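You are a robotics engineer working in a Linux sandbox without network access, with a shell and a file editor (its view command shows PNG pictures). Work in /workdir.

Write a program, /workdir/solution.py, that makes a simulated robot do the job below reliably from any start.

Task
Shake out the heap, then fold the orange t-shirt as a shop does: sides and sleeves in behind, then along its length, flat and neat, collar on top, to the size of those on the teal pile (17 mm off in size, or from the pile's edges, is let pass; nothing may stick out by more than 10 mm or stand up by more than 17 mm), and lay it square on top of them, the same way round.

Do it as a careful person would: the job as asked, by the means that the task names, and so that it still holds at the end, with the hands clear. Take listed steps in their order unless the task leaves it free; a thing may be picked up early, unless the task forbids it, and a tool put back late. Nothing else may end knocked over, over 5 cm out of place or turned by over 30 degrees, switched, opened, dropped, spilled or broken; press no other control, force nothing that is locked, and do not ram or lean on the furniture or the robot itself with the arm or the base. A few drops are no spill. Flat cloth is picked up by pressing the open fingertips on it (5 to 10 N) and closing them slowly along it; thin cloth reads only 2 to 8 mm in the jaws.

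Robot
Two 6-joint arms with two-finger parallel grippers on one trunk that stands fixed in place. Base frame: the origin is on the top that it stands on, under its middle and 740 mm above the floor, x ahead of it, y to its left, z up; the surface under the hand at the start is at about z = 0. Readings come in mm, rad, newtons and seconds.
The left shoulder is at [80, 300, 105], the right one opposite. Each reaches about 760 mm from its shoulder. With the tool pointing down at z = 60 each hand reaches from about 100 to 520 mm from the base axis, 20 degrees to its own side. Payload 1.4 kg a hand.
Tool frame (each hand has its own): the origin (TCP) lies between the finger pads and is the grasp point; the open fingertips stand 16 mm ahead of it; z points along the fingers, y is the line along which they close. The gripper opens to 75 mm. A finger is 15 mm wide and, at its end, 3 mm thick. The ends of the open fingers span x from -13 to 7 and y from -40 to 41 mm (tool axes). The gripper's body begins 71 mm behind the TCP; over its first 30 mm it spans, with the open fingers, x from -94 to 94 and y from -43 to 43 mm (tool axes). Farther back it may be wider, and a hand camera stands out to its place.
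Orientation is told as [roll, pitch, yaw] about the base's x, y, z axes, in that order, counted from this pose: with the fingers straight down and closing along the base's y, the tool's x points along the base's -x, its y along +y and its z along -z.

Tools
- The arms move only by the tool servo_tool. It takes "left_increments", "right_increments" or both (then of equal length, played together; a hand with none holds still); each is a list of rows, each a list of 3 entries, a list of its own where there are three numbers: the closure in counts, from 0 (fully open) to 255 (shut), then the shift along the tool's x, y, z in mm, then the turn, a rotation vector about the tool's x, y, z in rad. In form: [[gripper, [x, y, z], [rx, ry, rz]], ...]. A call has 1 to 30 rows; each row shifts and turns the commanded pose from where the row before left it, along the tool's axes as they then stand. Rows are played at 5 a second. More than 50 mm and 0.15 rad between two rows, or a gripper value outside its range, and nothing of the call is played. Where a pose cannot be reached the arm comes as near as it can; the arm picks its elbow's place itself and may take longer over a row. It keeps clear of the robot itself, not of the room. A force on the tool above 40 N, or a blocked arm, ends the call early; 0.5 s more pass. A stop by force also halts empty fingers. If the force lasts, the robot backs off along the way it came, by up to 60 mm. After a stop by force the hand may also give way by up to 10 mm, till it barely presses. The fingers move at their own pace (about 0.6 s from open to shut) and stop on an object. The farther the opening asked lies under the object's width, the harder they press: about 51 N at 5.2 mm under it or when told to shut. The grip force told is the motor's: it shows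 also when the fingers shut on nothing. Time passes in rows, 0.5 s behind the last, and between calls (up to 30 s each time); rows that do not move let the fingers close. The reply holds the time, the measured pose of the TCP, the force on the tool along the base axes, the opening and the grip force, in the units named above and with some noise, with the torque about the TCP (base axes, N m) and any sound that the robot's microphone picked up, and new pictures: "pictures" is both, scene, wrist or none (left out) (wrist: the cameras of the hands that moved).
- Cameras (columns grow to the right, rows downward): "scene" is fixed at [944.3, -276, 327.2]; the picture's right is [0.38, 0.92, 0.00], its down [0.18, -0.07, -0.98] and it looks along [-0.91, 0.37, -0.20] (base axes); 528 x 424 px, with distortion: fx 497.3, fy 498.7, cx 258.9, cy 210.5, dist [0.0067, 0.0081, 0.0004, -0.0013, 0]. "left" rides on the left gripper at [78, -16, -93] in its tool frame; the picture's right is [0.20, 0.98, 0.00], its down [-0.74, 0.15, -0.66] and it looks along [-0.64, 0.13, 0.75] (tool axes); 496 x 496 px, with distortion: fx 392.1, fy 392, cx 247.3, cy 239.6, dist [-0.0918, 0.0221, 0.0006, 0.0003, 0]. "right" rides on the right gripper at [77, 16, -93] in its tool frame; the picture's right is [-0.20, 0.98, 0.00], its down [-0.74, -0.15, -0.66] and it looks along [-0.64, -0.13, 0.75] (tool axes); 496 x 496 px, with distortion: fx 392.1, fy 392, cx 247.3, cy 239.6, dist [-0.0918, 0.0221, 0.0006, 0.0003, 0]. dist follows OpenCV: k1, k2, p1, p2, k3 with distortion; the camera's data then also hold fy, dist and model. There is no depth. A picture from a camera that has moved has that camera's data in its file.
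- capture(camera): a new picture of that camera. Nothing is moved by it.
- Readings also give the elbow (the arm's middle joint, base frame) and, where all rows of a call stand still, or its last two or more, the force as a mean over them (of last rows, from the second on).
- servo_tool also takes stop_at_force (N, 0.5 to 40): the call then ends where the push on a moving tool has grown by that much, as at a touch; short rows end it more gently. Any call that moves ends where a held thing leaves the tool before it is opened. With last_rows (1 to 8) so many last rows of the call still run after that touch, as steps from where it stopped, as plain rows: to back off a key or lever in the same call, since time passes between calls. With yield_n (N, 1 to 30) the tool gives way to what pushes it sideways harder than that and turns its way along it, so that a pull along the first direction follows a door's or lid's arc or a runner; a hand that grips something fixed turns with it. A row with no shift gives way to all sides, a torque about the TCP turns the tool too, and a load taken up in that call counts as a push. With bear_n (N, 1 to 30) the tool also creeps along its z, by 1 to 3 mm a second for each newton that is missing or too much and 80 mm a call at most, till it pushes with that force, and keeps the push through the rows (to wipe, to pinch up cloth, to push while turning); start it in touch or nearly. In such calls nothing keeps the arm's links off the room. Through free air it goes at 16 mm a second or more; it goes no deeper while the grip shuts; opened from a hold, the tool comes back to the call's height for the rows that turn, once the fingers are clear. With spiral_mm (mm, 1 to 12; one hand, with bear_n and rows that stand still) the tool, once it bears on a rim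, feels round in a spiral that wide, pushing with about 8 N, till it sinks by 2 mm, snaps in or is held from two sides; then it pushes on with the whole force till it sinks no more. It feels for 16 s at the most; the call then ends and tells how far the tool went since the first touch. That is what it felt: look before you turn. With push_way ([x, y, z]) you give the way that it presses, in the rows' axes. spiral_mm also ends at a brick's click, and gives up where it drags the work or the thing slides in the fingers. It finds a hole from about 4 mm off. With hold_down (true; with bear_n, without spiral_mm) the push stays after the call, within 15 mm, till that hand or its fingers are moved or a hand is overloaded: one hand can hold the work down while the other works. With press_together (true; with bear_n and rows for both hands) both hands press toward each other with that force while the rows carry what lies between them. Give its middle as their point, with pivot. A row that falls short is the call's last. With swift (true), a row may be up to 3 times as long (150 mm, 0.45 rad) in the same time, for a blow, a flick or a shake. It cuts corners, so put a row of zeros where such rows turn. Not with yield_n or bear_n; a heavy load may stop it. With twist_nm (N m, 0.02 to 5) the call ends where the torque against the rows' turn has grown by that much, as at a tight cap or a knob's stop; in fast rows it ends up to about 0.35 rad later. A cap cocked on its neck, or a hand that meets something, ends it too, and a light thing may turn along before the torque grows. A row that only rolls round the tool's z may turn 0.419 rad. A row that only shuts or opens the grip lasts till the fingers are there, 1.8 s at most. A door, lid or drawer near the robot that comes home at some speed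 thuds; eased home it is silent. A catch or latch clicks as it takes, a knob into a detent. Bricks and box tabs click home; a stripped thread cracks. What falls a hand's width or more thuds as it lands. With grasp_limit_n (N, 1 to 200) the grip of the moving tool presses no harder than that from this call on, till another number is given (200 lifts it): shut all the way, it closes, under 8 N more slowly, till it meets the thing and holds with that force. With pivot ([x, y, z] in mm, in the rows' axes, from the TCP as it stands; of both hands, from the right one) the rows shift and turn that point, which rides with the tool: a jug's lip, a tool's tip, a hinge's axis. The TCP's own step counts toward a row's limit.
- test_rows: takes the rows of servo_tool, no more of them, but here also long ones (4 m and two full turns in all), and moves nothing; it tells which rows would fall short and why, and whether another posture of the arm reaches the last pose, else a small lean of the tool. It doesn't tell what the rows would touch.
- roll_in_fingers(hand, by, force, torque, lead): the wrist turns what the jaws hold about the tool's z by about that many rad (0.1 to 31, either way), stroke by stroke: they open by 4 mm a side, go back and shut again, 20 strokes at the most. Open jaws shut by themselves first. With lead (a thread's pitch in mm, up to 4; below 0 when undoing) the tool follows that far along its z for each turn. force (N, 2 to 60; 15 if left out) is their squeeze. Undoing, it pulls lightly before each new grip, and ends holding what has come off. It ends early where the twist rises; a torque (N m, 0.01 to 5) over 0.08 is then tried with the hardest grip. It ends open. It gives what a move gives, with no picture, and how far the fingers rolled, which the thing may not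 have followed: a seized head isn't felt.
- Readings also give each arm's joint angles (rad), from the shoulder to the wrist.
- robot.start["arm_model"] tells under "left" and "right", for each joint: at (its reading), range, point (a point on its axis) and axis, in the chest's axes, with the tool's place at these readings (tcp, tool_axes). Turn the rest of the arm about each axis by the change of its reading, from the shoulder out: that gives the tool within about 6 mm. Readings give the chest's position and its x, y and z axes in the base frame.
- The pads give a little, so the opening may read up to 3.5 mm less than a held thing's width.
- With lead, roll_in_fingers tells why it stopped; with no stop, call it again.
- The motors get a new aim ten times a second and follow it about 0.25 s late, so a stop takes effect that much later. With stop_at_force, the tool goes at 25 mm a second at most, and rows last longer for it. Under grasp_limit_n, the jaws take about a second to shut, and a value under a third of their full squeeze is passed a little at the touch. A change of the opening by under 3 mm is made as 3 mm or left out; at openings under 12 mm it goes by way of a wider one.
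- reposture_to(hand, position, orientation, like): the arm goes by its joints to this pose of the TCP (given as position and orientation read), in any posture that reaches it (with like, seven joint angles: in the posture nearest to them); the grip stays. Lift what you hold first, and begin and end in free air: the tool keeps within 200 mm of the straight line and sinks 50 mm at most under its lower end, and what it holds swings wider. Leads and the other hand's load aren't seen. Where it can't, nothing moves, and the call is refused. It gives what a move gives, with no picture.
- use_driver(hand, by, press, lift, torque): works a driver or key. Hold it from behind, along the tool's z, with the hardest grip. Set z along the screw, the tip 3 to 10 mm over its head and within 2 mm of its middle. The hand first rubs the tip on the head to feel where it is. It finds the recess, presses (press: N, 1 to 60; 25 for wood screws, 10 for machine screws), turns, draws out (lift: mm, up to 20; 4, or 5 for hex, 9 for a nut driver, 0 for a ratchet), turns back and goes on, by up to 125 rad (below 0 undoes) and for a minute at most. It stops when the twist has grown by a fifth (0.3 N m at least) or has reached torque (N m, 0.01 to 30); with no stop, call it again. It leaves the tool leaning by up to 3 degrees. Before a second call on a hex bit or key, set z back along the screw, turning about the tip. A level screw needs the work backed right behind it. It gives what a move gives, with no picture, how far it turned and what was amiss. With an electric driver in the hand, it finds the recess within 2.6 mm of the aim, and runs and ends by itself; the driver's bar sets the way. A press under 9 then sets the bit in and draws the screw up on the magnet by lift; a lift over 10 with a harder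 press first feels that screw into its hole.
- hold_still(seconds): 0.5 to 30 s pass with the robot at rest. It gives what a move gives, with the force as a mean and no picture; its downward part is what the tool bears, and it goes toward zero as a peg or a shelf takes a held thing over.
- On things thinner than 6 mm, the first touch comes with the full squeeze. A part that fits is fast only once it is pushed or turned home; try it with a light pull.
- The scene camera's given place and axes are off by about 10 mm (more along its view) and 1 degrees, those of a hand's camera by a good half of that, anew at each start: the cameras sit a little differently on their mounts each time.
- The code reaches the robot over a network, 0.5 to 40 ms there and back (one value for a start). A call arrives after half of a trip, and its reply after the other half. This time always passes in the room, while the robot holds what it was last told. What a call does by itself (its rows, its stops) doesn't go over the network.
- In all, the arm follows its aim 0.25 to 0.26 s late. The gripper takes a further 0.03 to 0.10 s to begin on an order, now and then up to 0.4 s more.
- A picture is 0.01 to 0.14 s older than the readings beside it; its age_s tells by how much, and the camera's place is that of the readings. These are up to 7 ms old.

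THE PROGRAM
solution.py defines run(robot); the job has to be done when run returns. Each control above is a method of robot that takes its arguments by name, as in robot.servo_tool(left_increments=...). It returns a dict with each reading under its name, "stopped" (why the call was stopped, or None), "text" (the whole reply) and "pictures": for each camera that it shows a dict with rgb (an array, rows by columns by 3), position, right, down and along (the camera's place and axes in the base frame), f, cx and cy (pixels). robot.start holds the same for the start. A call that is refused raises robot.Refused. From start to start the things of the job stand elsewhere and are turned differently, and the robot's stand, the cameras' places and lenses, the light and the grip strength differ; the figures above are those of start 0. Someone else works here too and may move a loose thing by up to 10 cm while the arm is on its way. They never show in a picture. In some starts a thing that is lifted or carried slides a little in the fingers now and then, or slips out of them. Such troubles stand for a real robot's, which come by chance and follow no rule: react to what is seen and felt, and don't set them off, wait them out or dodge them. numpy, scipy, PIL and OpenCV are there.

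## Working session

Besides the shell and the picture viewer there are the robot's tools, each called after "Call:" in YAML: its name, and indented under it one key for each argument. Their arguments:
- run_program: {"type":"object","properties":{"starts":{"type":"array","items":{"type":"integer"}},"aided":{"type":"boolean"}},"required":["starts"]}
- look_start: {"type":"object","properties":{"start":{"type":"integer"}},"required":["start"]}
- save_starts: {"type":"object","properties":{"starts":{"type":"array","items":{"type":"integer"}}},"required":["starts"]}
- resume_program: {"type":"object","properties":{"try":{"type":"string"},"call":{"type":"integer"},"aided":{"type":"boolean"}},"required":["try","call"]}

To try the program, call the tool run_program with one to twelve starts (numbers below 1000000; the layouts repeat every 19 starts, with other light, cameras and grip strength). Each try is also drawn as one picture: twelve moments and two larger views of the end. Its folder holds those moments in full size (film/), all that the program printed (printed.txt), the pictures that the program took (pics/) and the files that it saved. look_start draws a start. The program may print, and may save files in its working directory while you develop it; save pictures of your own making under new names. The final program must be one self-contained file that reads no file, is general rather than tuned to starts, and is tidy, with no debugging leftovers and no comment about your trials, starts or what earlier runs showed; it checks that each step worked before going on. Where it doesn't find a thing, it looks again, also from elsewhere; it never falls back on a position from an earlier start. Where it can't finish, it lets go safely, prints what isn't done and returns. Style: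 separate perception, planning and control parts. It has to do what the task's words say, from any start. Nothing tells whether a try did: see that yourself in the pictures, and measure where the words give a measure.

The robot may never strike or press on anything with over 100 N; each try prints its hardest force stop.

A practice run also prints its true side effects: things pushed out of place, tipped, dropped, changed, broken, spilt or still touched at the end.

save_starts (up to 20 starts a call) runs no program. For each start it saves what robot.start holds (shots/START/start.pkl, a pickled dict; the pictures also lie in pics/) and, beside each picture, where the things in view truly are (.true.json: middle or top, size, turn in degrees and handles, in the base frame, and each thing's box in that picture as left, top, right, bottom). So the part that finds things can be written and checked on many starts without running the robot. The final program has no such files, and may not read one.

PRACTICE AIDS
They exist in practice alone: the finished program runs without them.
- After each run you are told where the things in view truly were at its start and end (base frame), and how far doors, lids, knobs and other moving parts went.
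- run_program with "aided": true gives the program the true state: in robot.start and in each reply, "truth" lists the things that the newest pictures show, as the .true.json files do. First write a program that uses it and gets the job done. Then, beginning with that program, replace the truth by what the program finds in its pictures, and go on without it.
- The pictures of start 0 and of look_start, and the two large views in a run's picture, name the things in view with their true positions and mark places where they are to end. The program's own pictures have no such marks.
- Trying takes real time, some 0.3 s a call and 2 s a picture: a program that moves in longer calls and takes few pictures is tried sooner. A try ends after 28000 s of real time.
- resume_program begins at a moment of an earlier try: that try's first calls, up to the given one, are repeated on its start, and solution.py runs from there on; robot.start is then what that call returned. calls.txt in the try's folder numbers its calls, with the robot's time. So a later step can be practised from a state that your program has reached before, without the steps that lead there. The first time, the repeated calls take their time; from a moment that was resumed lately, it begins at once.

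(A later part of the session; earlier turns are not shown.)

```bash
cd /workdir && cat src/e_skills.py src/f_job.py
```

```text
class Hands:
    """What the hands do to cloth: pinch, scoop, let go, pat and slide."""
    FEASIBLE = 110.0

    def __init__(self, driver, eyes):
        self.driver, self.eyes, self.postures = driver, eyes, driver.postures
        self.flipped, self.bias = (), {}

    def paths(self, courses, start=None):
        """Joint paths along goals, with the fingers' order and the corrections found for this move."""
        fitted = {hand: [(goal.flipped() if hand in self.flipped else goal).shifted(self.bias[hand]) for goal in course]
                  for hand, course in courses.items()}
        return self.postures.follow(fitted, start or self.driver.aim)[0]

    def move(self, courses, push=0.0):
        """Follow goals, pressing down with so many newtons. Returns whether that ran to its end."""
        arms = self.driver.arms
        return self.driver.play({hand: [(arms[hand].pressing(q, push), opening) for q, opening in path]
                                 for hand, path in self.paths(courses).items()})

    def glide(self, first, second, steps):
        return self.move(goals_of({hand: first[hand].toward(second[hand], steps) + [second[hand]] for hand in first}))

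    def correct(self, goals, axes=(1, 1, 0)):
        """Aim the next moves off by most of what the hands now miss these goals by."""
        for hand, goal in goals.items():
            self.bias[hand] = self.bias[hand] + 0.7 * np.clip(goal.tip - self.driver.pose(hand)[0], -12, 12) * axes

    def prepare(self, outline, height=70.0):
        """Choose the postures for a move and park the idle hand. Returns the readings above its beginning."""
        self.eyes.park(*(hand for hand in HANDS if hand not in outline))
        cost, q, self.flipped = self.postures.search(outline)
        if cost > self.FEASIBLE:
            raise Trouble("the arms cannot reach")
        self.bias = {hand: np.zeros(3) for hand in HANDS}
        rising = {hand: [course[0].shifted(z * UP) for z in (height / 2, height)] for hand, course in outline.items()}
        return {hand: path[-1][0] for hand, path in self.paths(rising, {**self.driver.aim, **q}).items()}

    def begin(self, outline, height=70.0):
        """Bring the hands to hover over the beginning of a move."""
        first = {hand: course[0] for hand, course in outline.items()}
        lowest = height + min(goal.tip[2] for goal in first.values())
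        if not self.driver.travel(self.prepare(outline, height), {hand: goal.opening for hand, goal in first.items()}, lowest):
            raise Trouble("the way was blocked")

    def descend(self, goals, last=14.0):
        """Come down to just over these goals, and take out what the hands miss them by."""
        arrived = self.move({hand: [goal.shifted(z * UP) for z in (45, 30, last, last)] for hand, goal in goals.items()})
        self.correct(goals)
        return arrived

    def holding(self, thinnest, thickest=np.inf, hands=HANDS):
        return all(thinnest < self.driver.width(hand) < thickest for hand in hands)

    def pinch(self, hand, grip):
        """Press the open fingertips on the cloth and close them slowly. Returns where the inner one landed."""
        self.descend({hand: grip(1.0)})
        self.move({hand: [grip(1.0)]})
        self.move({hand: [grip(1.0)] * 2}, 7.0)
        outward = unit(grip(1.0).tip - grip(0.0).tip)
        landed = self.driver.pose(hand)[0] - outward * self.driver.width(hand) / 2
        self.move({hand: [grip(share).shifted(-8 * outward) for share in (*np.linspace(1, 0, 7)[1:], 0)]}, 7.0)
        return landed[:2]

    def nip(self, fold):
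        """Stand the outer fingers on the table beside the cloth's edges, close them over those, and lift a little."""
        shut = {hand: replace(jaws.moved(-6), opening=0.0) for hand, jaws in fold.open.items()}
        return (self.descend({hand: jaws.goal() for hand, jaws in fold.open.items()})
                and self.move(goals_of({hand: [jaws.moved(0, 6), jaws, jaws] for hand, jaws in fold.open.items()}), 0.5)
                and self.move(goals_of({hand: jaws.toward(shut[hand], 6) + [shut[hand]]
                                        for hand, jaws in fold.open.items()}), 1.0)
                and self.glide(shut, fold.held, 3))

    def scoop(self, carry):
        """Slide the lower fingers under the packet's sides, close the upper ones down on it, and lift a little."""
        def course(poses):
            return goals_of({hand: [pose[hand] for pose in poses] for hand in HANDS})

        deepest = carry.BITE + carry.DEEPER         # the cloth's edge gives way at first, before it rides up
        going_in = [carry.scooping(depth) for depth in (-carry.gap, *np.linspace(-carry.gap, deepest, 10), deepest,
                                                        *np.linspace(deepest, carry.BITE, 3))]
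        closing = [carry.scooping(carry.BITE, 0, share) for share in (*np.linspace(1, 0, 8)[1:], 0)]
        return (self.descend({hand: jaws.goal() for hand, jaws in going_in[0].items()}, 10.0)
                and self.move(course(going_in), carry.PUSH) and self.move(course(closing), 2.0)
                and self.glide(carry.scooping(carry.BITE, 3, 0), carry.held, 4))

    def slip_out(self, poses, out=45.0, rise=6.0):
        """Open the upper fingers and draw the lower ones out from under the cloth's sides."""
        courses = {}
        for hand, jaws in poses.items():
            wide = replace(jaws.opened(26.0), care=1.0)
            away = replace(wide, u=wide.u - out * np.sin(wide.toe + wide.skew), v=wide.v + out * np.cos(wide.toe + wide.skew),
                           z=wide.z + rise)
            courses[hand] = jaws.toward(wide, 2) + [wide] + wide.toward(away, 6) + away.toward(away.moved(5, 70), 2)
        self.move(goals_of(courses))

    def let_go(self, hand, way):
        """Open a pinch and draw the fingers back out of the cloth."""
        driver = self.driver
        driver.play({hand: driver.still(hand, 2, 34.0)})
        back = driver.aimed(hand)[0] + lifted(30 * way, 15)
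        driver.follow({hand: driver.straight(hand, back, 4) + driver.straight(hand, back + 50 * UP, 1)})

    def pat(self, points, z, height, force=6.0):
        """Press the cloth flat at these points, with the hand that reaches them best."""
        driver, options = self.driver, []
        for hand in HANDS:
            arm, stands, total = driver.arms[hand], [], 0.0
            for point in points:
                goal = Goal(lifted(point, z), [(TOOL_Y, cross(UP, lifted(unit(point - arm.foot), 0)), 60), (TOOL_Z, -UP, 20)])
                q, miss, cost = self.postures.solve({hand: goal}, {hand: arm.seed(point, 0.0)}, stay=1.0)
                total += min(10 * miss + cost, 100)
                if 10 * miss + cost < 40:
                    stands.append((goal.tip, q[hand]))
            options.append((total, hand, stands))
        _, hand, stands = min(options, key=lambda option: option[0])
        arm, path = driver.arms[hand], []
        for tip, low in stands:
            tool = arm.true_pose(low)[1]
            wishes = [(TOOL_Y, tool[:, 1], 60), (TOOL_Z, tool[:, 2], 20)]
            near, middle, top = (self.postures.solve({hand: Goal(tip + up * UP, wishes)}, {hand: low})[0][hand]
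                                 for up in (6, 0.45 * height, height))
            press = arm.pressing(low, force)
            path += [(q, 20.0) for q in (top, top, middle, near, press, press, middle, top)]
        self.eyes.park(other_hand(hand))
        if path and driver.travel({hand: path[0][0]}, {hand: 20.0}, z + height + 25):
            driver.play({hand: path})

    def slide(self, slide, force):
        """Press on the cloth and take it along over the table. Returns whether that ran to its end."""
        self.begin(slide.outline())
        steps = int(max(np.linalg.norm(slide.end.origin - slide.start.origin) / 12,
                        abs(slide.end.angle - slide.start.angle) * slide.radius / 12)) + 2
        courses = slide.courses(steps)
        done = (self.descend({hand: course[0] for hand, course in courses.items()}, 25.0)
                and self.move({hand: [course[0].shifted(8 * UP)] for hand, course in courses.items()})
                and self.move({hand: course[:1] + course + course[-1:] for hand, course in courses.items()}, force))
        self.rise(*courses)
        return done

    def nudge(self, nudge):
        """Push an edge in, and draw back from it before rising."""
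        cost, hand = min((self.postures.search({hand: nudge.outline()})[0], hand) for hand in HANDS)
        if cost > 40:
            return
        self.begin({hand: nudge.outline()})
        outside, near = nudge.overhang + nudge.GAP, nudge.overhang + 7
        if self.move({hand: [nudge.goal(outside).shifted(z * UP) for z in (45, 25, 10, 0)] + [nudge.goal(near)] * 2}):
            self.correct({hand: nudge.goal(near)}, (1, 1, 1))
            self.move({hand: [nudge.goal(out) for out in (*np.linspace(near, -nudge.GIVE, 6), -nudge.GIVE)]})
            self.move({hand: [nudge.goal(out) for out in (2, 12, 24)]})
        self.rise(hand)

    def rise(self, *hands, opening=None):
        """Stop pressing and go straight up."""
        driver = self.driver
        tips = {hand: driver.pose(hand)[0] for hand in hands}
        driver.follow({hand: [goal for up in (5, 12, 35, 75) for goal in driver.straight(hand, tip + up * UP, 1, opening)]
                       for hand, tip in tips.items()})

    def put_down(self):
        """Lower what the hands may hold, open them and go clear."""
        driver = self.driver
        tips = {hand: driver.aimed(hand)[0] for hand in HANDS if driver.opening[hand] < 5}
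        if tips:
            driver.follow({hand: driver.straight(hand, lifted(tip, min(tip[2], PILE_TOP + 25)), 8) for hand, tip in tips.items()})
            driver.play({hand: driver.still(hand, 3, 30.0) for hand in tips})
            driver.follow({hand: driver.straight(hand, driver.aimed(hand)[0] - 45 * driver.aimed(hand)[1][:, 2], 5) for hand in tips})
            self.rise(*tips)
        self.eyes.park(*HANDS)


# ---------------------------------------------------------------- the job

class Job:
    """The steps in their order. Each looks first, has a few tries, and checks what it did."""
    TRIES = 3

    def __init__(self, robot):
        self.driver = Driver(robot)
        self.eyes = Eyes(self.driver)
        self.hands = Hands(self.driver, self.eyes)
        self.postures = self.driver.postures
        self.room = self.pile = None
        self.shirt, self.folded = None, []      # the shirt's frame and its folded sides, till it is folded in half
        self.packet = self.toes = None

    def steps(self):
        return [("finding the shirt and the pile", self.survey),
                ("laying the shirt out within reach", self.spread_out),
                *(("folding in a side and its sleeve", lambda side=side: self.fold_side(side)) for side in SideFold.ORDER),
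                ("folding the shirt along its length", self.fold_in_half),
                ("turning it the same way round as the pile", self.turn_packet),
                ("laying it on the pile", self.lay_on_pile),
                ("flattening it square on the pile", self.finish)]

    # ---- looking

    def survey(self):
        """Look over the table, find the flat shirt and calibrate both arms on it; then find the pile."""
        arms, views = self.driver.arms, []
        for _ in range(self.TRIES):
            views += self.eyes.sweep()
            shirt, _, _ = match_outline(whole_table(views, CLOTH_Z), OUTLINE, np.radians(np.arange(-180, 180, 4)))
            if shirt is not None:
                corners = shirt.world([[410, 140], [410, -140], [120, 190], [120, -190]])
                views += self.eyes.study("right", corners) + self.eyes.study("left", corners)
                self.shirt, misfit = calibrate(arms, views, self.eyes.learn_fingers(views), shirt)
                if misfit < 3.0:
                    break
                for arm in arms.values():
                    arm.errors = Arm.USUAL
                views = []
        else:
            raise Trouble("no orange shirt was found lying open")
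        self.room = Room(arms, self.shirt)
        self.find_pile(rough_pile(views))

    def find_pile(self, guess):
        for _ in range(self.TRIES):
            guess = guess or rough_pile(self.eyes.sweep())
            if guess is not None:
                views = self.eyes.look_round(guess.origin)
                self.pile = fit_pile(views, guess)
                if self.pile and np.linalg.norm(self.pile.frame.origin - guess.origin) < 30:
                    self.room.set_pile(self.pile)
                    self.postures.obstacles = pile_as_balls(self.pile)
                    return
                guess = rough_pile(views)
        raise Trouble("the teal pile was not found")

    def find_cloth(self, guess, outline, z):
        """Look at the cloth where it should be, and farther afield if it isn't all there. Returns frame and views."""
        low, high = outline.min(0), outline.max(0)
        middle, spread = (low + high) / 2, np.maximum((high - low) / 2 - [110, 170], [0, 0])
        spots = [middle + spread * way for way in ([-1, -1], [1, -1], [1, 1], [-1, 1])[:2 ** np.sum(spread > 20)]]
        frame = guess
        for swing in (40, 80, 80):
            angles = guess.angle + np.radians(np.arange(-swing, swing + 1, 4))
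            views = self.eyes.look_over(frame.world(spots))
            found, agreement, cover = match_outline(whole_table(views, z), outline, angles)
            if agreement > 0.8 and cover > 0.65 and np.linalg.norm(found.world(middle) - frame.world(middle)) < 50:
                return found, self.eyes.fill_in(views, found.world(outline))
            if found is None:
                found = match_outline(whole_table(self.eyes.sweep(), z), outline, angles)[0]
            frame = found or frame
        raise Trouble("the shirt does not lie as it should")

    def find_shirt(self):
        frame, views = self.find_cloth(self.shirt, shirt_outline(self.folded), CLOTH_Z)
        self.shirt = refit(views, frame, self.folded)
        return views

    def find_strip(self):
        """The shirt with both sides folded in, as wide as it is at the shoulders."""
        points = cloth_points(self.find_shirt(), self.shirt, 5.5)
        strip = fit_piece(points, self.shirt.angle)
        low, high = side_edges(points, strip.collar, [CollarFold.GRIP_U + 4])[0]
        aside = (low + high) / 2
        return Piece(strip.frame.at([0, aside / 2], -aside / strip.length), strip.length, high - low)

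    def find_packet(self):
        frame, views = self.find_cloth(self.packet.frame, self.packet.outline, 12.0)
        views += [self.eyes.look_at(hand, frame.origin) for hand in HANDS if self.driver.arms[hand] is not views[0].arm]
        self.packet = fit_piece(cloth_points(views, frame, 12.0), frame.angle)

    # ---- bringing the cloth within reach

    def slide_to(self, piece, end, z, force):
        """Slide a piece to another frame, or half way there if no hand can do that. Returns the frame it went to."""
        for goal in (end, piece.frame.toward(end, 2)[1]):
            slide = plan_slide(self.postures, piece, goal, z)
            if slide:
                return goal if self.hands.slide(slide, force) else piece.frame
        raise Trouble("no hand can slide the shirt")

    def place_shirt(self, strains):
        """Slide the open shirt to where these moves are easy. Returns False if there is no such place."""
        for _ in range(self.TRIES):
            now = worst_strain(strains, self.postures, self.shirt, 25.0)
            if now < 12.0:
                break
            outline = shirt_outline(self.folded)
            place = self.room.best_place(self.shirt, outline, np.linspace(-0.3, 0.3, 7), np.arange(-160, 161, 20), strains, 20.0)
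            if place is None or now < 25.0 and np.abs(place.world(outline) - self.shirt.world(outline)).max() < 25:
                return place is not None
            low, high = np.clip([outline.min(0), outline.max(0)], [0, -166], [434, 166])
            middle = (low + high) / 2
            self.shirt = self.slide_to(Piece(self.shirt.at(middle), *(high - low)), place.at(middle), CLOTH_Z, 6.0).at(-middle)
            self.find_shirt()
        return True

    def spread_out(self):
        """Put the shirt where all its folds can be made, or else both side folds."""
        self.find_shirt()
        sides = [side_strain(side) for side in SideFold.ORDER]
        self.place_shirt(sides + [collar_strain(436.0, 172.0, 201.0)]) or self.place_shirt(sides)

    def place_strip(self):
        """Slide the strip to where both hands can fold it, with room for them beside the pile."""
        for _ in range(self.TRIES):
            strip = self.find_strip()
            strains = [collar_strain(strip.length, strip.width)]
            now = worst_strain(strains, self.postures, strip.frame, 300.0)
            place = now > 10 and self.room.best_place(strip.frame, strip.outline, np.linspace(-0.9, 0.9, 13),
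                                                      np.arange(-200, 201, 25), strains, min(60.0, now - 15), 100.0)
            if not place or np.abs(place.world(strip.outline) - strip.frame.world(strip.outline)).max() < 15:
                return strip
            self.shirt = self.slide_to(strip, place, 8.0, 7.0).at(strip.frame.local(self.shirt.origin))
        return self.find_strip()

    # ---- folding

    def fold_side(self, side):
        fold = SideFold(side)
        for attempt in range(self.TRIES):
            if attempt:
                self.find_shirt()
            self.place_shirt([side_strain(side)])
            if self.take_sleeve_over(fold) and self.press_side(fold):
                return
        raise Trouble("the sleeve could not be taken over")

    def take_sleeve_over(self, fold):
        driver, hands, shirt = self.driver, self.hands, self.shirt
        hand = fold.plan(self.postures, shirt, hands.FEASIBLE)[1]
        view, = self.eyes.look_from(hands.prepare({hand: fold.outline(shirt)}, 55.0))
        sleeve, agreement = find_part([view], shirt, fold.sleeve, 75, 24, 0.2, cell=1.0)
        if agreement < 0.5:
            return False
        landed = hands.pinch(hand, lambda share_open: fold.grip(sleeve, share_open))
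        tip, tool = driver.pose(hand)
        if not hands.holding(1.0, hands=[hand]):
            hands.rise(hand, opening=20.0)
            return False
        dragged = Frame(shirt.origin + tip[:2] - landed, shirt.angle)
        driver.follow({hand: fold.course(dragged, sleeve, tool, tip[:2], sleeve.local(landed), 16)})
        hands.let_go(hand, -fold.onward @ shirt.axes)
        return True

    def press_side(self, fold):
        """Check the new fold and pat it flat. Returns False if the side still lies open."""
        side, stations = fold.side, np.linspace(25, 415, 8)
        views = self.eyes.look_over(self.shirt.world([[110, 20 * side], [340, 20 * side]]))
        self.shirt = refit(views, self.shirt, self.folded + [side])
        edge = side * side_edges(cloth_points(views, self.shirt, 8.0), self.shirt, stations)[:, int(side > 0)]
        if edge.max() > fold.line + 45:
            return False
        self.folded.append(side)
        along = np.c_[stations, np.polyval(np.polyfit(stations, edge, 1), stations) - 12][::-1]
        spots = np.vstack([along, [[100, 15], [120, -35], [160, -5]]]) * [1, side]
        self.hands.pat(self.shirt.world(spots), CLOTH_Z, 35.0 + 10 * len(self.folded))
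        return True

    def fold_in_half(self):
        hands = self.hands
        for _ in range(self.TRIES):
            strip = self.place_strip()
            fold = CollarFold(strip)
            hands.begin(fold.outline())
            if hands.nip(fold) and hands.holding(1.0):
                break
            hands.slip_out(fold.held)
        else:
            raise Trouble("the shoulders could not be taken")
        arch = fold.arch(32)
        if not hands.move(goals_of(arch)):
            raise Trouble("the arms were stopped over the fold")
        hands.slip_out({hand: course[-1] for hand, course in arch.items()})
        self.packet = Piece(strip.frame.at([strip.length / 2 - 85, 0], np.pi), 230.0, strip.width + 4)
        self.find_packet()
        if abs(self.packet.length - self.pile.length) > 45:
            raise Trouble("the fold did not halve the shirt")
        hands.pat(self.packet.frame.world(in_pairs([[-30, 58], [10, 58], [50, 58]])), 8.0, 55.0)
        self.find_packet()

    # ---- stacking

    def turn_packet(self):
        """Turn the packet on the table till its collar is toward the robot and both hands can carry it."""
        for left in range(self.TRIES + 1, -1, -1):
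            packet = self.packet
            if self.toes is None:
                turned = replace(packet, frame=Frame(packet.frame.origin, self.pile.frame.angle / 4 - 0.45))
                self.toes = Carry.best_toes(Postures(self.driver.arms), turned, self.pile)
            if self.toes is None:
                raise Trouble("the pile is out of reach")
            strains = [carry_strain(packet, self.pile, self.toes)]
            now = worst_strain(strains, self.postures, packet.frame, 300.0)
            place = now > 25 and left and self.room.best_place(
                packet.frame, packet.outline, wrap(np.arange(-0.75, 0.35, 0.15) - packet.frame.angle),
                np.arange(-120, 121, 30), [tolerant(strains[0], 0.1)], min(80.0, now - 15))
            if not place:
                return
            beyond = place.at([0, 0], 0.06 * (place.angle - packet.frame.angle))    # the cloth lags behind the fingers
            self.packet = replace(packet, frame=self.slide_to(packet, beyond, 8.0, 8.0))
            self.find_packet()

    def lay_on_pile(self):
        hands = self.hands
        for attempt in range(self.TRIES):
            self.find_pile(self.pile.frame)
            self.find_packet()
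            self.turn_packet()
            carry = Carry(self.driver.arms, self.packet, self.pile, self.toes, 6.0 + 6.0 * attempt)
            hands.begin(carry.outline())
            if hands.scoop(carry) and hands.holding((5.5, 4.5, 1.0)[attempt]):
                break
            hands.slip_out(carry.held)
        else:
            raise Trouble("the folded shirt could not be taken up")
        hands.bias = {hand: np.zeros(3) for hand in HANDS}
        low, up = carry.slack(carry.held, 65.0), carry.slack(carry.held, carry.HEIGHT)
        over, near = carry.slack(carry.laid, carry.HEIGHT, carry.AHEAD), carry.slack(carry.laid, PILE_TOP + 60, 2.0)
        for first, second, steps in ((carry.held, low, 6), (low, up, 6), (up, over, 20), (over, near, 7)):
            if not hands.glide(first, second, steps) or not hands.holding(1.0):
                raise Trouble("the folded shirt was lost on the way")
        hands.correct({hand: jaws.goal() for hand, jaws in near.items()}, (1, 1, 1))
        hands.glide(near, carry.laid, 6)
        laid, short = dict(carry.laid), carry.short_hand()
        if short:                           # it lets go first, and the other one draws the shirt the rest of the way
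            hands.slip_out({short: laid.pop(short)})
            square = {hand: carry.square[hand].moved(Carry.STRETCH) for hand in laid}
            hands.glide(laid, square, 5)
            laid = square
        hands.slip_out(laid)

    def finish(self):
        """Pat the shirt flat and square its edges. Pats come in pairs and keep off the edges, which they would spread."""
        pile, spots, nudges = self.pile, [[30, 55], [-10, 55], [-50, 55], [70, 55], [30, 20]], []
        for _ in range(self.TRIES + 1):
            for nudge in nudges:
                self.hands.nudge(nudge)
            self.hands.pat(pile.frame.world(in_pairs(spots)), PILE_TOP + 10, 60.0)
            views = self.eyes.look_round(pile.frame.origin)
            uv = footprint(views, pile.frame, ORANGE, np.arange(PILE_TOP + 6, PILE_TOP + 30, 4))
            if len(uv) < 5000:
                raise Trouble("the shirt does not lie on the pile")
            bumps = peaks(height_map(views, pile.frame, np.arange(PILE_TOP, PILE_TOP + 56, 1.5)), PILE_TOP + 32, 24.0)
            spots, nudges = np.clip(bumps[:4, :2], [-80, -58], [80, 58]), Nudge.needed(pile, pile.frame.world(uv), 6.0)
            if not len(spots) and not nudges:
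                break
        self.eyes.park(*HANDS)
        beyond = np.r_[-uv.min(0), uv.max(0)] - np.tile([pile.length, pile.width], 2) / 2
        print("The shirt lies on the pile, %.0f by %.0f mm; its edges are at most %.0f mm off the pile's."
              % (*np.ptp(uv, axis=0), np.abs(beyond).max()))
        if np.abs(beyond).max() > 17:
            raise Trouble("the shirt does not lie square")


def run(robot):
    job = Job(robot)
    steps = job.steps()
    for number, (_, step) in enumerate(steps):
        try:
            step()
        except (Trouble, robot.Refused) as trouble:
            print(f"Stopped: {trouble}. Not done: " + "; ".join(name for name, _ in steps[number:]) + ".")
            job.hands.put_down()
            return
```

```bash
cd /workdir && cat src/a_head.py src/c_control.py
```

```text
"""Fold the orange t-shirt as a shop does and lay it on the teal pile."""
import itertools
from dataclasses import dataclass, replace

import cv2
import numpy as np
from scipy.spatial.transform import Rotation

HANDS = ("left", "right")
UP = np.array([0.0, 0.0, 1.0])
TOOL_DOWN = np.diag([-1.0, 1.0, -1.0])
TIP = np.array([0.0, 0.0, 16.0])        # the point between the fingertips, tool axes
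FULL_OPEN = 75.0


class Trouble(Exception):
    """A step that could not be done."""


# ---------------------------------------------------------------- geometry

def cross(a, b):
    return np.stack([a[..., 1] * b[..., 2] - a[..., 2] * b[..., 1],
                     a[..., 2] * b[..., 0] - a[..., 0] * b[..., 2],
                     a[..., 0] * b[..., 1] - a[..., 1] * b[..., 0]], -1)


def turn(vector):
    """Rotation matrix of a rotation vector."""
    return cv2.Rodrigues(np.asarray(vector, float))[0]


def turn_between(first, second):
    """Rotation vector, in the outer frame, that takes one orientation to another."""
    return Rotation.from_matrix(second @ first.T).as_rotvec()


def unit(vector):
    return np.asarray(vector, float) / np.linalg.norm(vector)


def heading(angle):
    return np.array([np.cos(angle), np.sin(angle)])


def bearing(vector):
    return float(np.arctan2(vector[1], vector[0]))


def wrap(angle):
    return (angle + np.pi) % (2 * np.pi) - np.pi


def lifted(point, z):
    return np.array([point[0], point[1], z], float)


@dataclass
class Frame:
    """A frame on the table. For a shirt, u runs from the collar to the hem and v across."""
    origin: np.ndarray
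    angle: float

    @property
    def axes(self):
        return np.array([heading(self.angle), heading(self.angle + np.pi / 2)])

    def world(self, uv):
        return np.asarray(uv, float) @ self.axes + self.origin

    def local(self, xy):
        return (np.asarray(xy, float)[..., :2] - self.origin) @ self.axes.T

    def at(self, uv, angle=0.0):
        """The frame that lies at this place of this one, turned by an angle."""
        return Frame(self.world(uv), self.angle + angle)

    def toward(self, other, steps):
        """Even steps from this frame to another, both included."""
        ends = (np.r_[frame.origin, frame.angle] for frame in (self, other))
        return [Frame(row[:2], row[2]) for row in np.linspace(*ends, steps + 1)]


@dataclass
class Piece:
    """Folded cloth: a rectangle about the origin of its frame, with the collar toward -u."""
    frame: Frame
    length: float
    width: float

    @property
    def outline(self):
        return np.array([[1, 1], [-1, 1], [-1, -1], [1, -1]]) * [self.length, self.width] / 2

    @property
    def collar(self):
        return self.frame.at([-self.length / 2, 0])


def nearest_edge(points, polygon):
    """For each point: distance outside the nearest edge's line, its normal, and the plain distance."""
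    along = np.roll(polygon, -1, 0) - polygon
    offset = points[:, None] - polygon
    share = np.clip((offset * along).sum(2) / (along * along).sum(1), 0, 1)
    offset = offset - share[..., None] * along
    distance = np.linalg.norm(offset, axis=2)
    row, edge = np.arange(len(points)), distance.argmin(1)
    normal = np.c_[along[edge, 1], -along[edge, 0]]
    normal /= np.linalg.norm(normal, axis=1)[:, None]
    return (offset[row, edge] * normal).sum(1), normal, distance[row, edge]


class Arm:
    """Kinematics of one arm, as its motors read it and as it truly stands.

    The errors are: joint offsets (6), the camera's shift and turn on its mount (6),
    the foot's shift (3) and tilt (2), and the gains of the first four joints (4).
    """
    JOINTS = [0, 1, 3, 4, 5, 6]
    SPREAD = np.r_[0.015, 0.015, 0.02, 0.05, 0.04, 0.06, 4, 4, 7, [0.012] * 3, [25] * 3, [0.005] * 2, [0.005] * 4]
    USUAL = np.r_[0, 0.006, -0.003, np.zeros(11), 3, 0, -0.013, 0, 0.0065, 0.0054, 0]
    FLEX = np.array([0, 0.0010, 0.0025, 0.0035, 0.005, 0.007])     # rad for each N m of weight
    PLAY = 0.004                                                   # rad
    MASSES = np.array([1.2, 1.0, 1.3])
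    STIFFNESS = np.array([80.0, 80, 80, 10, 10, 10])               # N m for each rad
    REACH = 781.0                                                  # of the fingertips, from the foot
    PARK = np.array([-0.45, -0.15, 1.6, 1.4, 1.57, 0.0])           # readings of an arm that is idle

    def __init__(self, model, chest):
        self.home = np.array(model["at"])[self.JOINTS]
        self.limits = np.array(model["range"])[self.JOINTS]
        self.limits[1, 0] = -0.7            # the elbow stays off what is behind the robot
        self.limits[2, 0] = 0.45            # a straight arm follows its aim badly
        self.points = np.array(model["point"])[self.JOINTS] + chest
        self.axes = np.array([unit(model["axis"][j]) for j in self.JOINTS])
        self.tcp = np.array(model["tcp"]) + chest
        self.tool = Rotation.from_matrix(np.array(model["tool_axes"]).T).as_matrix()
        self.foot = self.points[0, :2]
        self.errors = self.USUAL

    def chain(self, q):
        """TCP, tool axes, joint points and joint axes by the motors' readings."""
        rotation, shift, points, axes = np.eye(3), np.zeros(3), [], []
        for point, axis, angle in zip(self.points, self.axes, q - self.home):
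            points.append(rotation @ point + shift)
            axes.append(rotation @ axis)
            rotation = rotation @ turn(axis * angle)
            shift = points[-1] - rotation @ point
        return rotation @ self.tcp + shift, rotation @ self.tool, np.array(points), np.array(axes)

    def posture(self, q, chain=None):
        """All that the errors' effect depends on at these readings."""
        tcp, _, points, axes = chain or self.chain(q)
        centres = np.array([points[1] + points[2], points[2] + points[3], points[4] + tcp]) / 2
        borne = np.arange(6)[:, None] <= np.array([1, 2, 5])
        lever = (cross(centres - points[:, None], -0.0098 * UP) * axes[:, None]).sum(2)
        return q, points, axes, (lever * borne) @ self.MASSES

    def correction(self, posture, errors=None):
        """Rotation and shift that take the hand from where it is read to where it is."""
        errors = self.errors if errors is None else errors
        q, points, axes, torque = posture
        slip = errors[:6] + self.FLEX * torque + np.r_[errors[17:21], 0, 0] * (q - self.home)
        rotation = turn([errors[15], errors[16], 0])
        shift = points[0] - rotation @ points[0] + errors[12:15]
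        for point, axis, angle in zip(points, axes, slip):
            fixed = rotation @ point + shift
            rotation = rotation @ turn(axis * angle)
            shift = fixed - rotation @ point
        return rotation, shift

    def true_pose(self, q):
        """Where the fingertips are, and the tool's axes."""
        tcp, tool, _, _ = chain = self.chain(q)
        rotation, shift = self.correction(self.posture(q, chain))
        return rotation @ (tcp + tool @ TIP) + shift, rotation @ tool

    def pressing(self, q, newtons):
        """Readings to ask for so that the soft joints, held at q, push the fingertips down with this force."""
        tcp, tool, points, axes = self.chain(q)
        return q + cross(axes, tcp + tool @ TIP - points) @ (-newtons * UP) / 1000 / self.STIFFNESS

    def overreach(self, point):
        """The part of the way from the foot to this point that lies beyond the arm's reach."""
        way = point[:2] - self.foot - self.errors[12:14]
        return way * max(0.0, 1 - self.REACH / np.linalg.norm(way))

    def seed(self, tip, roll):
        """Readings from which the solver finds the usual posture for this place."""
        return np.array([bearing(tip[:2] - self.foot) * self.axes[0, 2], 0.3, 1.7, 0.9, 1.57, np.clip(roll, -3, 3)])


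# ---------------------------------------------------------------- control

def other_hand(hand):
    return HANDS[hand == HANDS[0]]


def closure(opening):
    return int(np.clip(round(255 * (1 - opening / FULL_OPEN)), 0, 255))


class Driver:
    """Moves the arms along paths given in true coordinates, and keeps what they report.

    A path is a list of (joint readings, opening in mm), one for each row.
    """
    ROW_MM, ROW_RAD = 48.0, 0.145

    def __init__(self, robot):
        self.robot, self.reply = robot, robot.start
        chest = np.array(self.reply["chest position"])
        self.arms = {hand: Arm(self.reply["arm_model"][hand], chest) for hand in HANDS}
        self.postures, self.aim, self.told = Postures(self.arms), {}, {}
        self.opening, self.adrift = dict.fromkeys(HANDS, FULL_OPEN), set()
        for hand in HANDS:
            self.take_up(hand)

    def joints(self, hand):
        return np.array(self.reply[hand + "_joint angles"])[Arm.JOINTS]

    def pose(self, hand):
        return self.arms[hand].true_pose(self.joints(hand))

    def aimed(self, hand):
        return self.arms[hand].true_pose(self.aim[hand])

    def width(self, hand):
        return self.reply[hand + "_gripper_width"]

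    def take_up(self, hand):
        """Count the next rows from where the hand stands."""
        self.aim[hand] = self.joints(hand)
        self.told[hand] = self.arms[hand].chain(self.aim[hand])[:2]

    def anchor(self, hand):
        """After a call that was cut short, the arm's aim is only roughly known. In free air, give it anew."""
        self.take_up(hand)
        (tcp, tool), like = self.told[hand], np.insert(self.aim[hand], 2, 0.0)
        try:
            self.reply = self.robot.reposture_to(hand=hand, position=tcp.tolist(), like=like.tolist(),
                                                 orientation=Rotation.from_matrix(tool @ TOOL_DOWN).as_euler("xyz").tolist())
            self.adrift.remove(hand)
        except self.robot.Refused:
            pass

    def rows_between(self, hand, first, second, pace=1.0):
        (p0, r0), (p1, r1) = (self.arms[hand].chain(q)[:2] for q in (first, second))
        return max(np.linalg.norm(p1 - p0) / self.ROW_MM, np.linalg.norm(turn_between(r0, r1)) / self.ROW_RAD) / pace

    def play(self, paths, pictures="none", swift=False, **options):
        """Play the hands' paths together. Returns whether they were played to the end as asked."""
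        count = max(len(path) for path in paths.values())
        paths = {hand: path + path[-1:] * (count - len(path)) for hand, path in paths.items()}
        last, steps = {hand: self.aim[hand] for hand in paths}, []
        for k in range(count):
            for parts in itertools.count(1):
                cuts = {hand: np.linspace(last[hand], path[k][0], parts + 1) for hand, path in paths.items()}
                if all(self.rows_between(hand, *pair, 3 if swift else 1) <= 1
                       for hand, cut in cuts.items() for pair in zip(cut, cut[1:])):
                    break
            steps += [{hand: (cuts[hand][part + 1], path[k][1]) for hand, path in paths.items()} for part in range(parts)]
            last = {hand: path[k][0] for hand, path in paths.items()}
        if swift:
            options["swift"] = True
        for first in range(0, len(steps), 30):
            rows = {hand + "_increments": [self.row(hand, *step[hand]) for step in steps[first:first + 30]]
                    for hand in paths}
            self.reply = self.robot.servo_tool(pictures=pictures if first + 30 >= len(steps) else "none",
                                               **rows, **options)
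            if self.reply["stopped"] or "hand out of reach" in self.reply["text"]:
                self.postures.body_gap += 6 * ("meet the robot's body" in self.reply["text"] and self.postures.body_gap < 30)
                self.adrift.update(paths)
                for hand in paths:
                    self.take_up(hand)
                return False
        return True

    def row(self, hand, q, opening):
        (p0, r0), (p1, r1) = self.told[hand], self.arms[hand].chain(q)[:2]
        self.told[hand], self.aim[hand], self.opening[hand] = (p1, r1), q, opening
        return [closure(opening), (r0.T @ (p1 - p0)).tolist(), (r0.T @ turn_between(r0, r1)).tolist()]

    def travel(self, ends, openings=None, lowest=75.0):
        """Take empty hands through free air to these readings: together, or else one after the other."""
        return (self.fly(ends, openings, lowest)
                or any(all([self.fly({hand: end}, openings, lowest) for hand, end in ends.items()]) for _ in range(2)))

    def fly(self, ends, openings, lowest):
        for hand in self.adrift & set(ends):
            self.anchor(hand)
        routes, _ = self.postures.transit(ends, self.aim, lowest)
        count = len(next(iter(routes.values())))
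        paths, last = {hand: [] for hand in ends}, dict(self.aim)
        for k in range(count):
            rows = int(max(self.rows_between(hand, last[hand], routes[hand][k], 2) for hand in ends)) + 1
            for hand in ends:
                opening = (openings or self.opening)[hand]
                paths[hand] += [(q, opening) for q in np.linspace(last[hand], routes[hand][k], rows + 1)[1:]]
                last[hand] = routes[hand][k]
        return self.play({hand: path + path[-1:] for hand, path in paths.items()}, swift=True)

    def follow(self, courses, pictures="none", **options):
        """Take the hands along lists of goals."""
        paths, miss, _ = self.postures.follow(courses, self.aim)
        return self.play(paths, pictures, **options) and miss < 8

    def straight(self, hand, tip, rows, opening=None):
        """Goals along a straight line, with the tool as it stands."""
        start, tool = self.aimed(hand)
        wishes = [(TOOL_Y, tool[:, 1], 100), (TOOL_Z, tool[:, 2], 30)]
        return [Goal(place, wishes, self.opening[hand] if opening is None else opening)
                for place in np.linspace(start, tip, rows + 1)[1:]]

    def still(self, hand, rows=1, opening=None):
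        return [(self.aim[hand], self.opening[hand] if opening is None else opening)] * rows


class Eyes:
    """Aims the hand cameras and takes views."""
    WRISTS = (1.44, 1.2, 1.9), (1.44, 1.94, -1.9)               # rolled either way, the camera looks down
    ASLANT = (1.44, 0.85, 1.9), (1.2, 1.2, 1.9), (1.44, 1.55, 1.9)
    FREE_RAY = np.array([0.0, -0.25, 1.0])                      # the middle of what the fingers leave free
    HEIGHT = 410.0

    def __init__(self, driver):
        self.driver, self.mount, self.fingers = driver, {}, {}
        for hand in HANDS:
            place, axes = View(driver.reply["pictures"][hand]).given
            tcp, tool = driver.told[hand]
            self.mount[hand] = tool.T @ (place - tcp) - TIP, tool.T @ axes

    def posture_for(self, hand, target, wrist):
        """Joint readings, with the wrist's as given, from which the hand's camera looks down on the target."""
        arm, (place, axes) = self.driver.arms[hand], self.mount[hand]

        def misfit(q):
            tip, tool = arm.true_pose(np.r_[q, wrist])
            eye, ray = tip + tool @ place, tool @ axes @ self.FREE_RAY
            hit = eye[:2] - ray[:2] * eye[2] / min(ray[2], -0.2)
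            return np.r_[hit - target, 2 * (eye[2] - self.HEIGHT), 3000 * (q[1] - np.clip(q[1], -0.42, 0.45))]

        q = np.array([bearing(target - arm.foot) * arm.axes[0, 2] - 0.35 * np.sign(wrist[2]), -0.2, 1.5])
        for _ in range(12):
            residual, jacobian = slopes(misfit, q)
            q = q - np.clip(np.linalg.lstsq(jacobian, residual, rcond=None)[0], -0.25, 0.25)
        return self.driver.postures.cleared(hand, np.r_[q, wrist])

    def park(self, *hands):
        away = [hand for hand in hands if np.abs(self.driver.aim[hand] - Arm.PARK).max() > 0.05]
        if away:
            self.driver.travel({hand: Arm.PARK for hand in away}, dict.fromkeys(away, FULL_OPEN))

    def look_from(self, postures):
        """Move the given hands to these joint readings and, once they are at rest, take their cameras' views."""
        driver = self.driver
        driver.travel(postures, dict.fromkeys(postures, FULL_OPEN))
        driver.play({hand: driver.still(hand, 1, FULL_OPEN) for hand in postures}, "wrist")
        return [self.view(hand) for hand in postures]

    def view(self, hand):
        driver = self.driver
        view = View(driver.reply["pictures"][hand], driver.arms[hand], driver.joints(hand))
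        if hand in self.fingers:
            view.labels[self.fingers[hand]] = HIDDEN
        for other in HANDS:
            tcp, _, points, _ = driver.arms[other].chain(driver.joints(other))
            foot = lifted(points[0], 0)
            view.hide_links([foot, *points[1:3]] if other == hand else [foot, *points[1:], tcp])
        return view

    def look_at(self, hand, target, wrist=WRISTS[0]):
        self.park(other_hand(hand))
        return self.look_from({hand: self.posture_for(hand, np.asarray(target), wrist)})[0]

    def handiest(self, point):
        return min(HANDS, key=lambda hand: abs(np.linalg.norm(point - self.driver.arms[hand].foot) - 390))

    def look_over(self, points):
        """Views of these points, each by the hand that sees it best; the hand that is out begins."""
        order = sorted(HANDS, key=lambda hand: -np.abs(self.driver.aim[hand] - Arm.PARK).max())
        return [self.look_at(hand, point) for hand in order for point in points if self.handiest(point) == hand]

    def fill_in(self, views, outline):
        """These views, and others of what they leave hidden of an outline on the table."""
        points = np.linspace(outline, np.roll(outline, 1, 0), 12).reshape(1, -1, 2)
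        points = np.dstack([points, np.full(points.shape[:2], CLOTH_Z)])
        for wrist in (self.WRISTS[1], self.ASLANT[0]):
            hidden = points[np.all([view.sample(view.labels, points) == HIDDEN for view in views], 0), :2]
            if len(hidden):
                target = np.median(hidden, 0)
                views = views + [self.look_at(self.handiest(target), target, wrist)]
        return views

    def look_round(self, middle):
        """Views of a folded shirt from three sides, and one from over its far end."""
        hand = self.handiest(middle)
        away = unit(middle - self.driver.arms[hand].foot)
        return ([self.look_at(hand, middle + 15 * away, wrist) for wrist in self.ASLANT]
                + [self.look_at(hand, middle + 120 * away)])

    def sweep(self):
        """Views of all the table within reach."""
        def swung(angle):
            return np.r_[angle, -0.2, 1.45, self.WRISTS[0]]

        self.park(*HANDS)
        views = [view for angle in (-0.9, -0.35, 0.1) for view in self.look_from(dict.fromkeys(HANDS, swung(angle)))]
        for hand in HANDS:
            self.driver.travel({other_hand(hand): swung(-0.6)})
            views += self.look_from({hand: swung(0.6)})
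        return views

    def study(self, hand, points):
        """Views of these points from many postures, high and low, from which the arm's errors show."""
        arm, views = self.driver.arms[hand], []
        reach = np.linalg.norm(points - arm.foot, axis=1)
        for wrist in self.WRISTS:
            views += [self.look_at(hand, points[k], wrist) for k in np.argsort(reach * -wrist[2]) if 230 < reach[k] < 700]
        for k in {np.abs(reach - distance).argmin() for distance in (230, 400, 520)}:
            out = unit(points[k] - arm.foot)
            tip = arm.foot + out * np.clip(reach[k] - 40, 220, 500)
            goal = Goal(lifted(tip, 130), [(TOOL_Y, cross(UP, lifted(out, 0)), 50), (TOOL_Z, unit(lifted(0.42 * out, -1)), 50)])
            q, miss, _ = self.driver.postures.solve({hand: goal}, {hand: arm.seed(tip, 0.0)}, stay=1.0)
            if miss < 2 and reach[k] < 640:
                self.park(other_hand(hand))
                views += self.look_from(q)
        return views

    def learn_fingers(self, views):
        """Blank each hand's own fingers in its views from now on. Returns where their tips show."""
        tips = {}
        for hand in HANDS:
            own = [view for view in views if view.arm is self.driver.arms[hand]]
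            mask, tips[hand] = find_fingers(own)
            self.fingers[hand] = grown(mask, 3)
            for view in own:
                view.labels[self.fingers[hand]] = HIDDEN
        return tips
```

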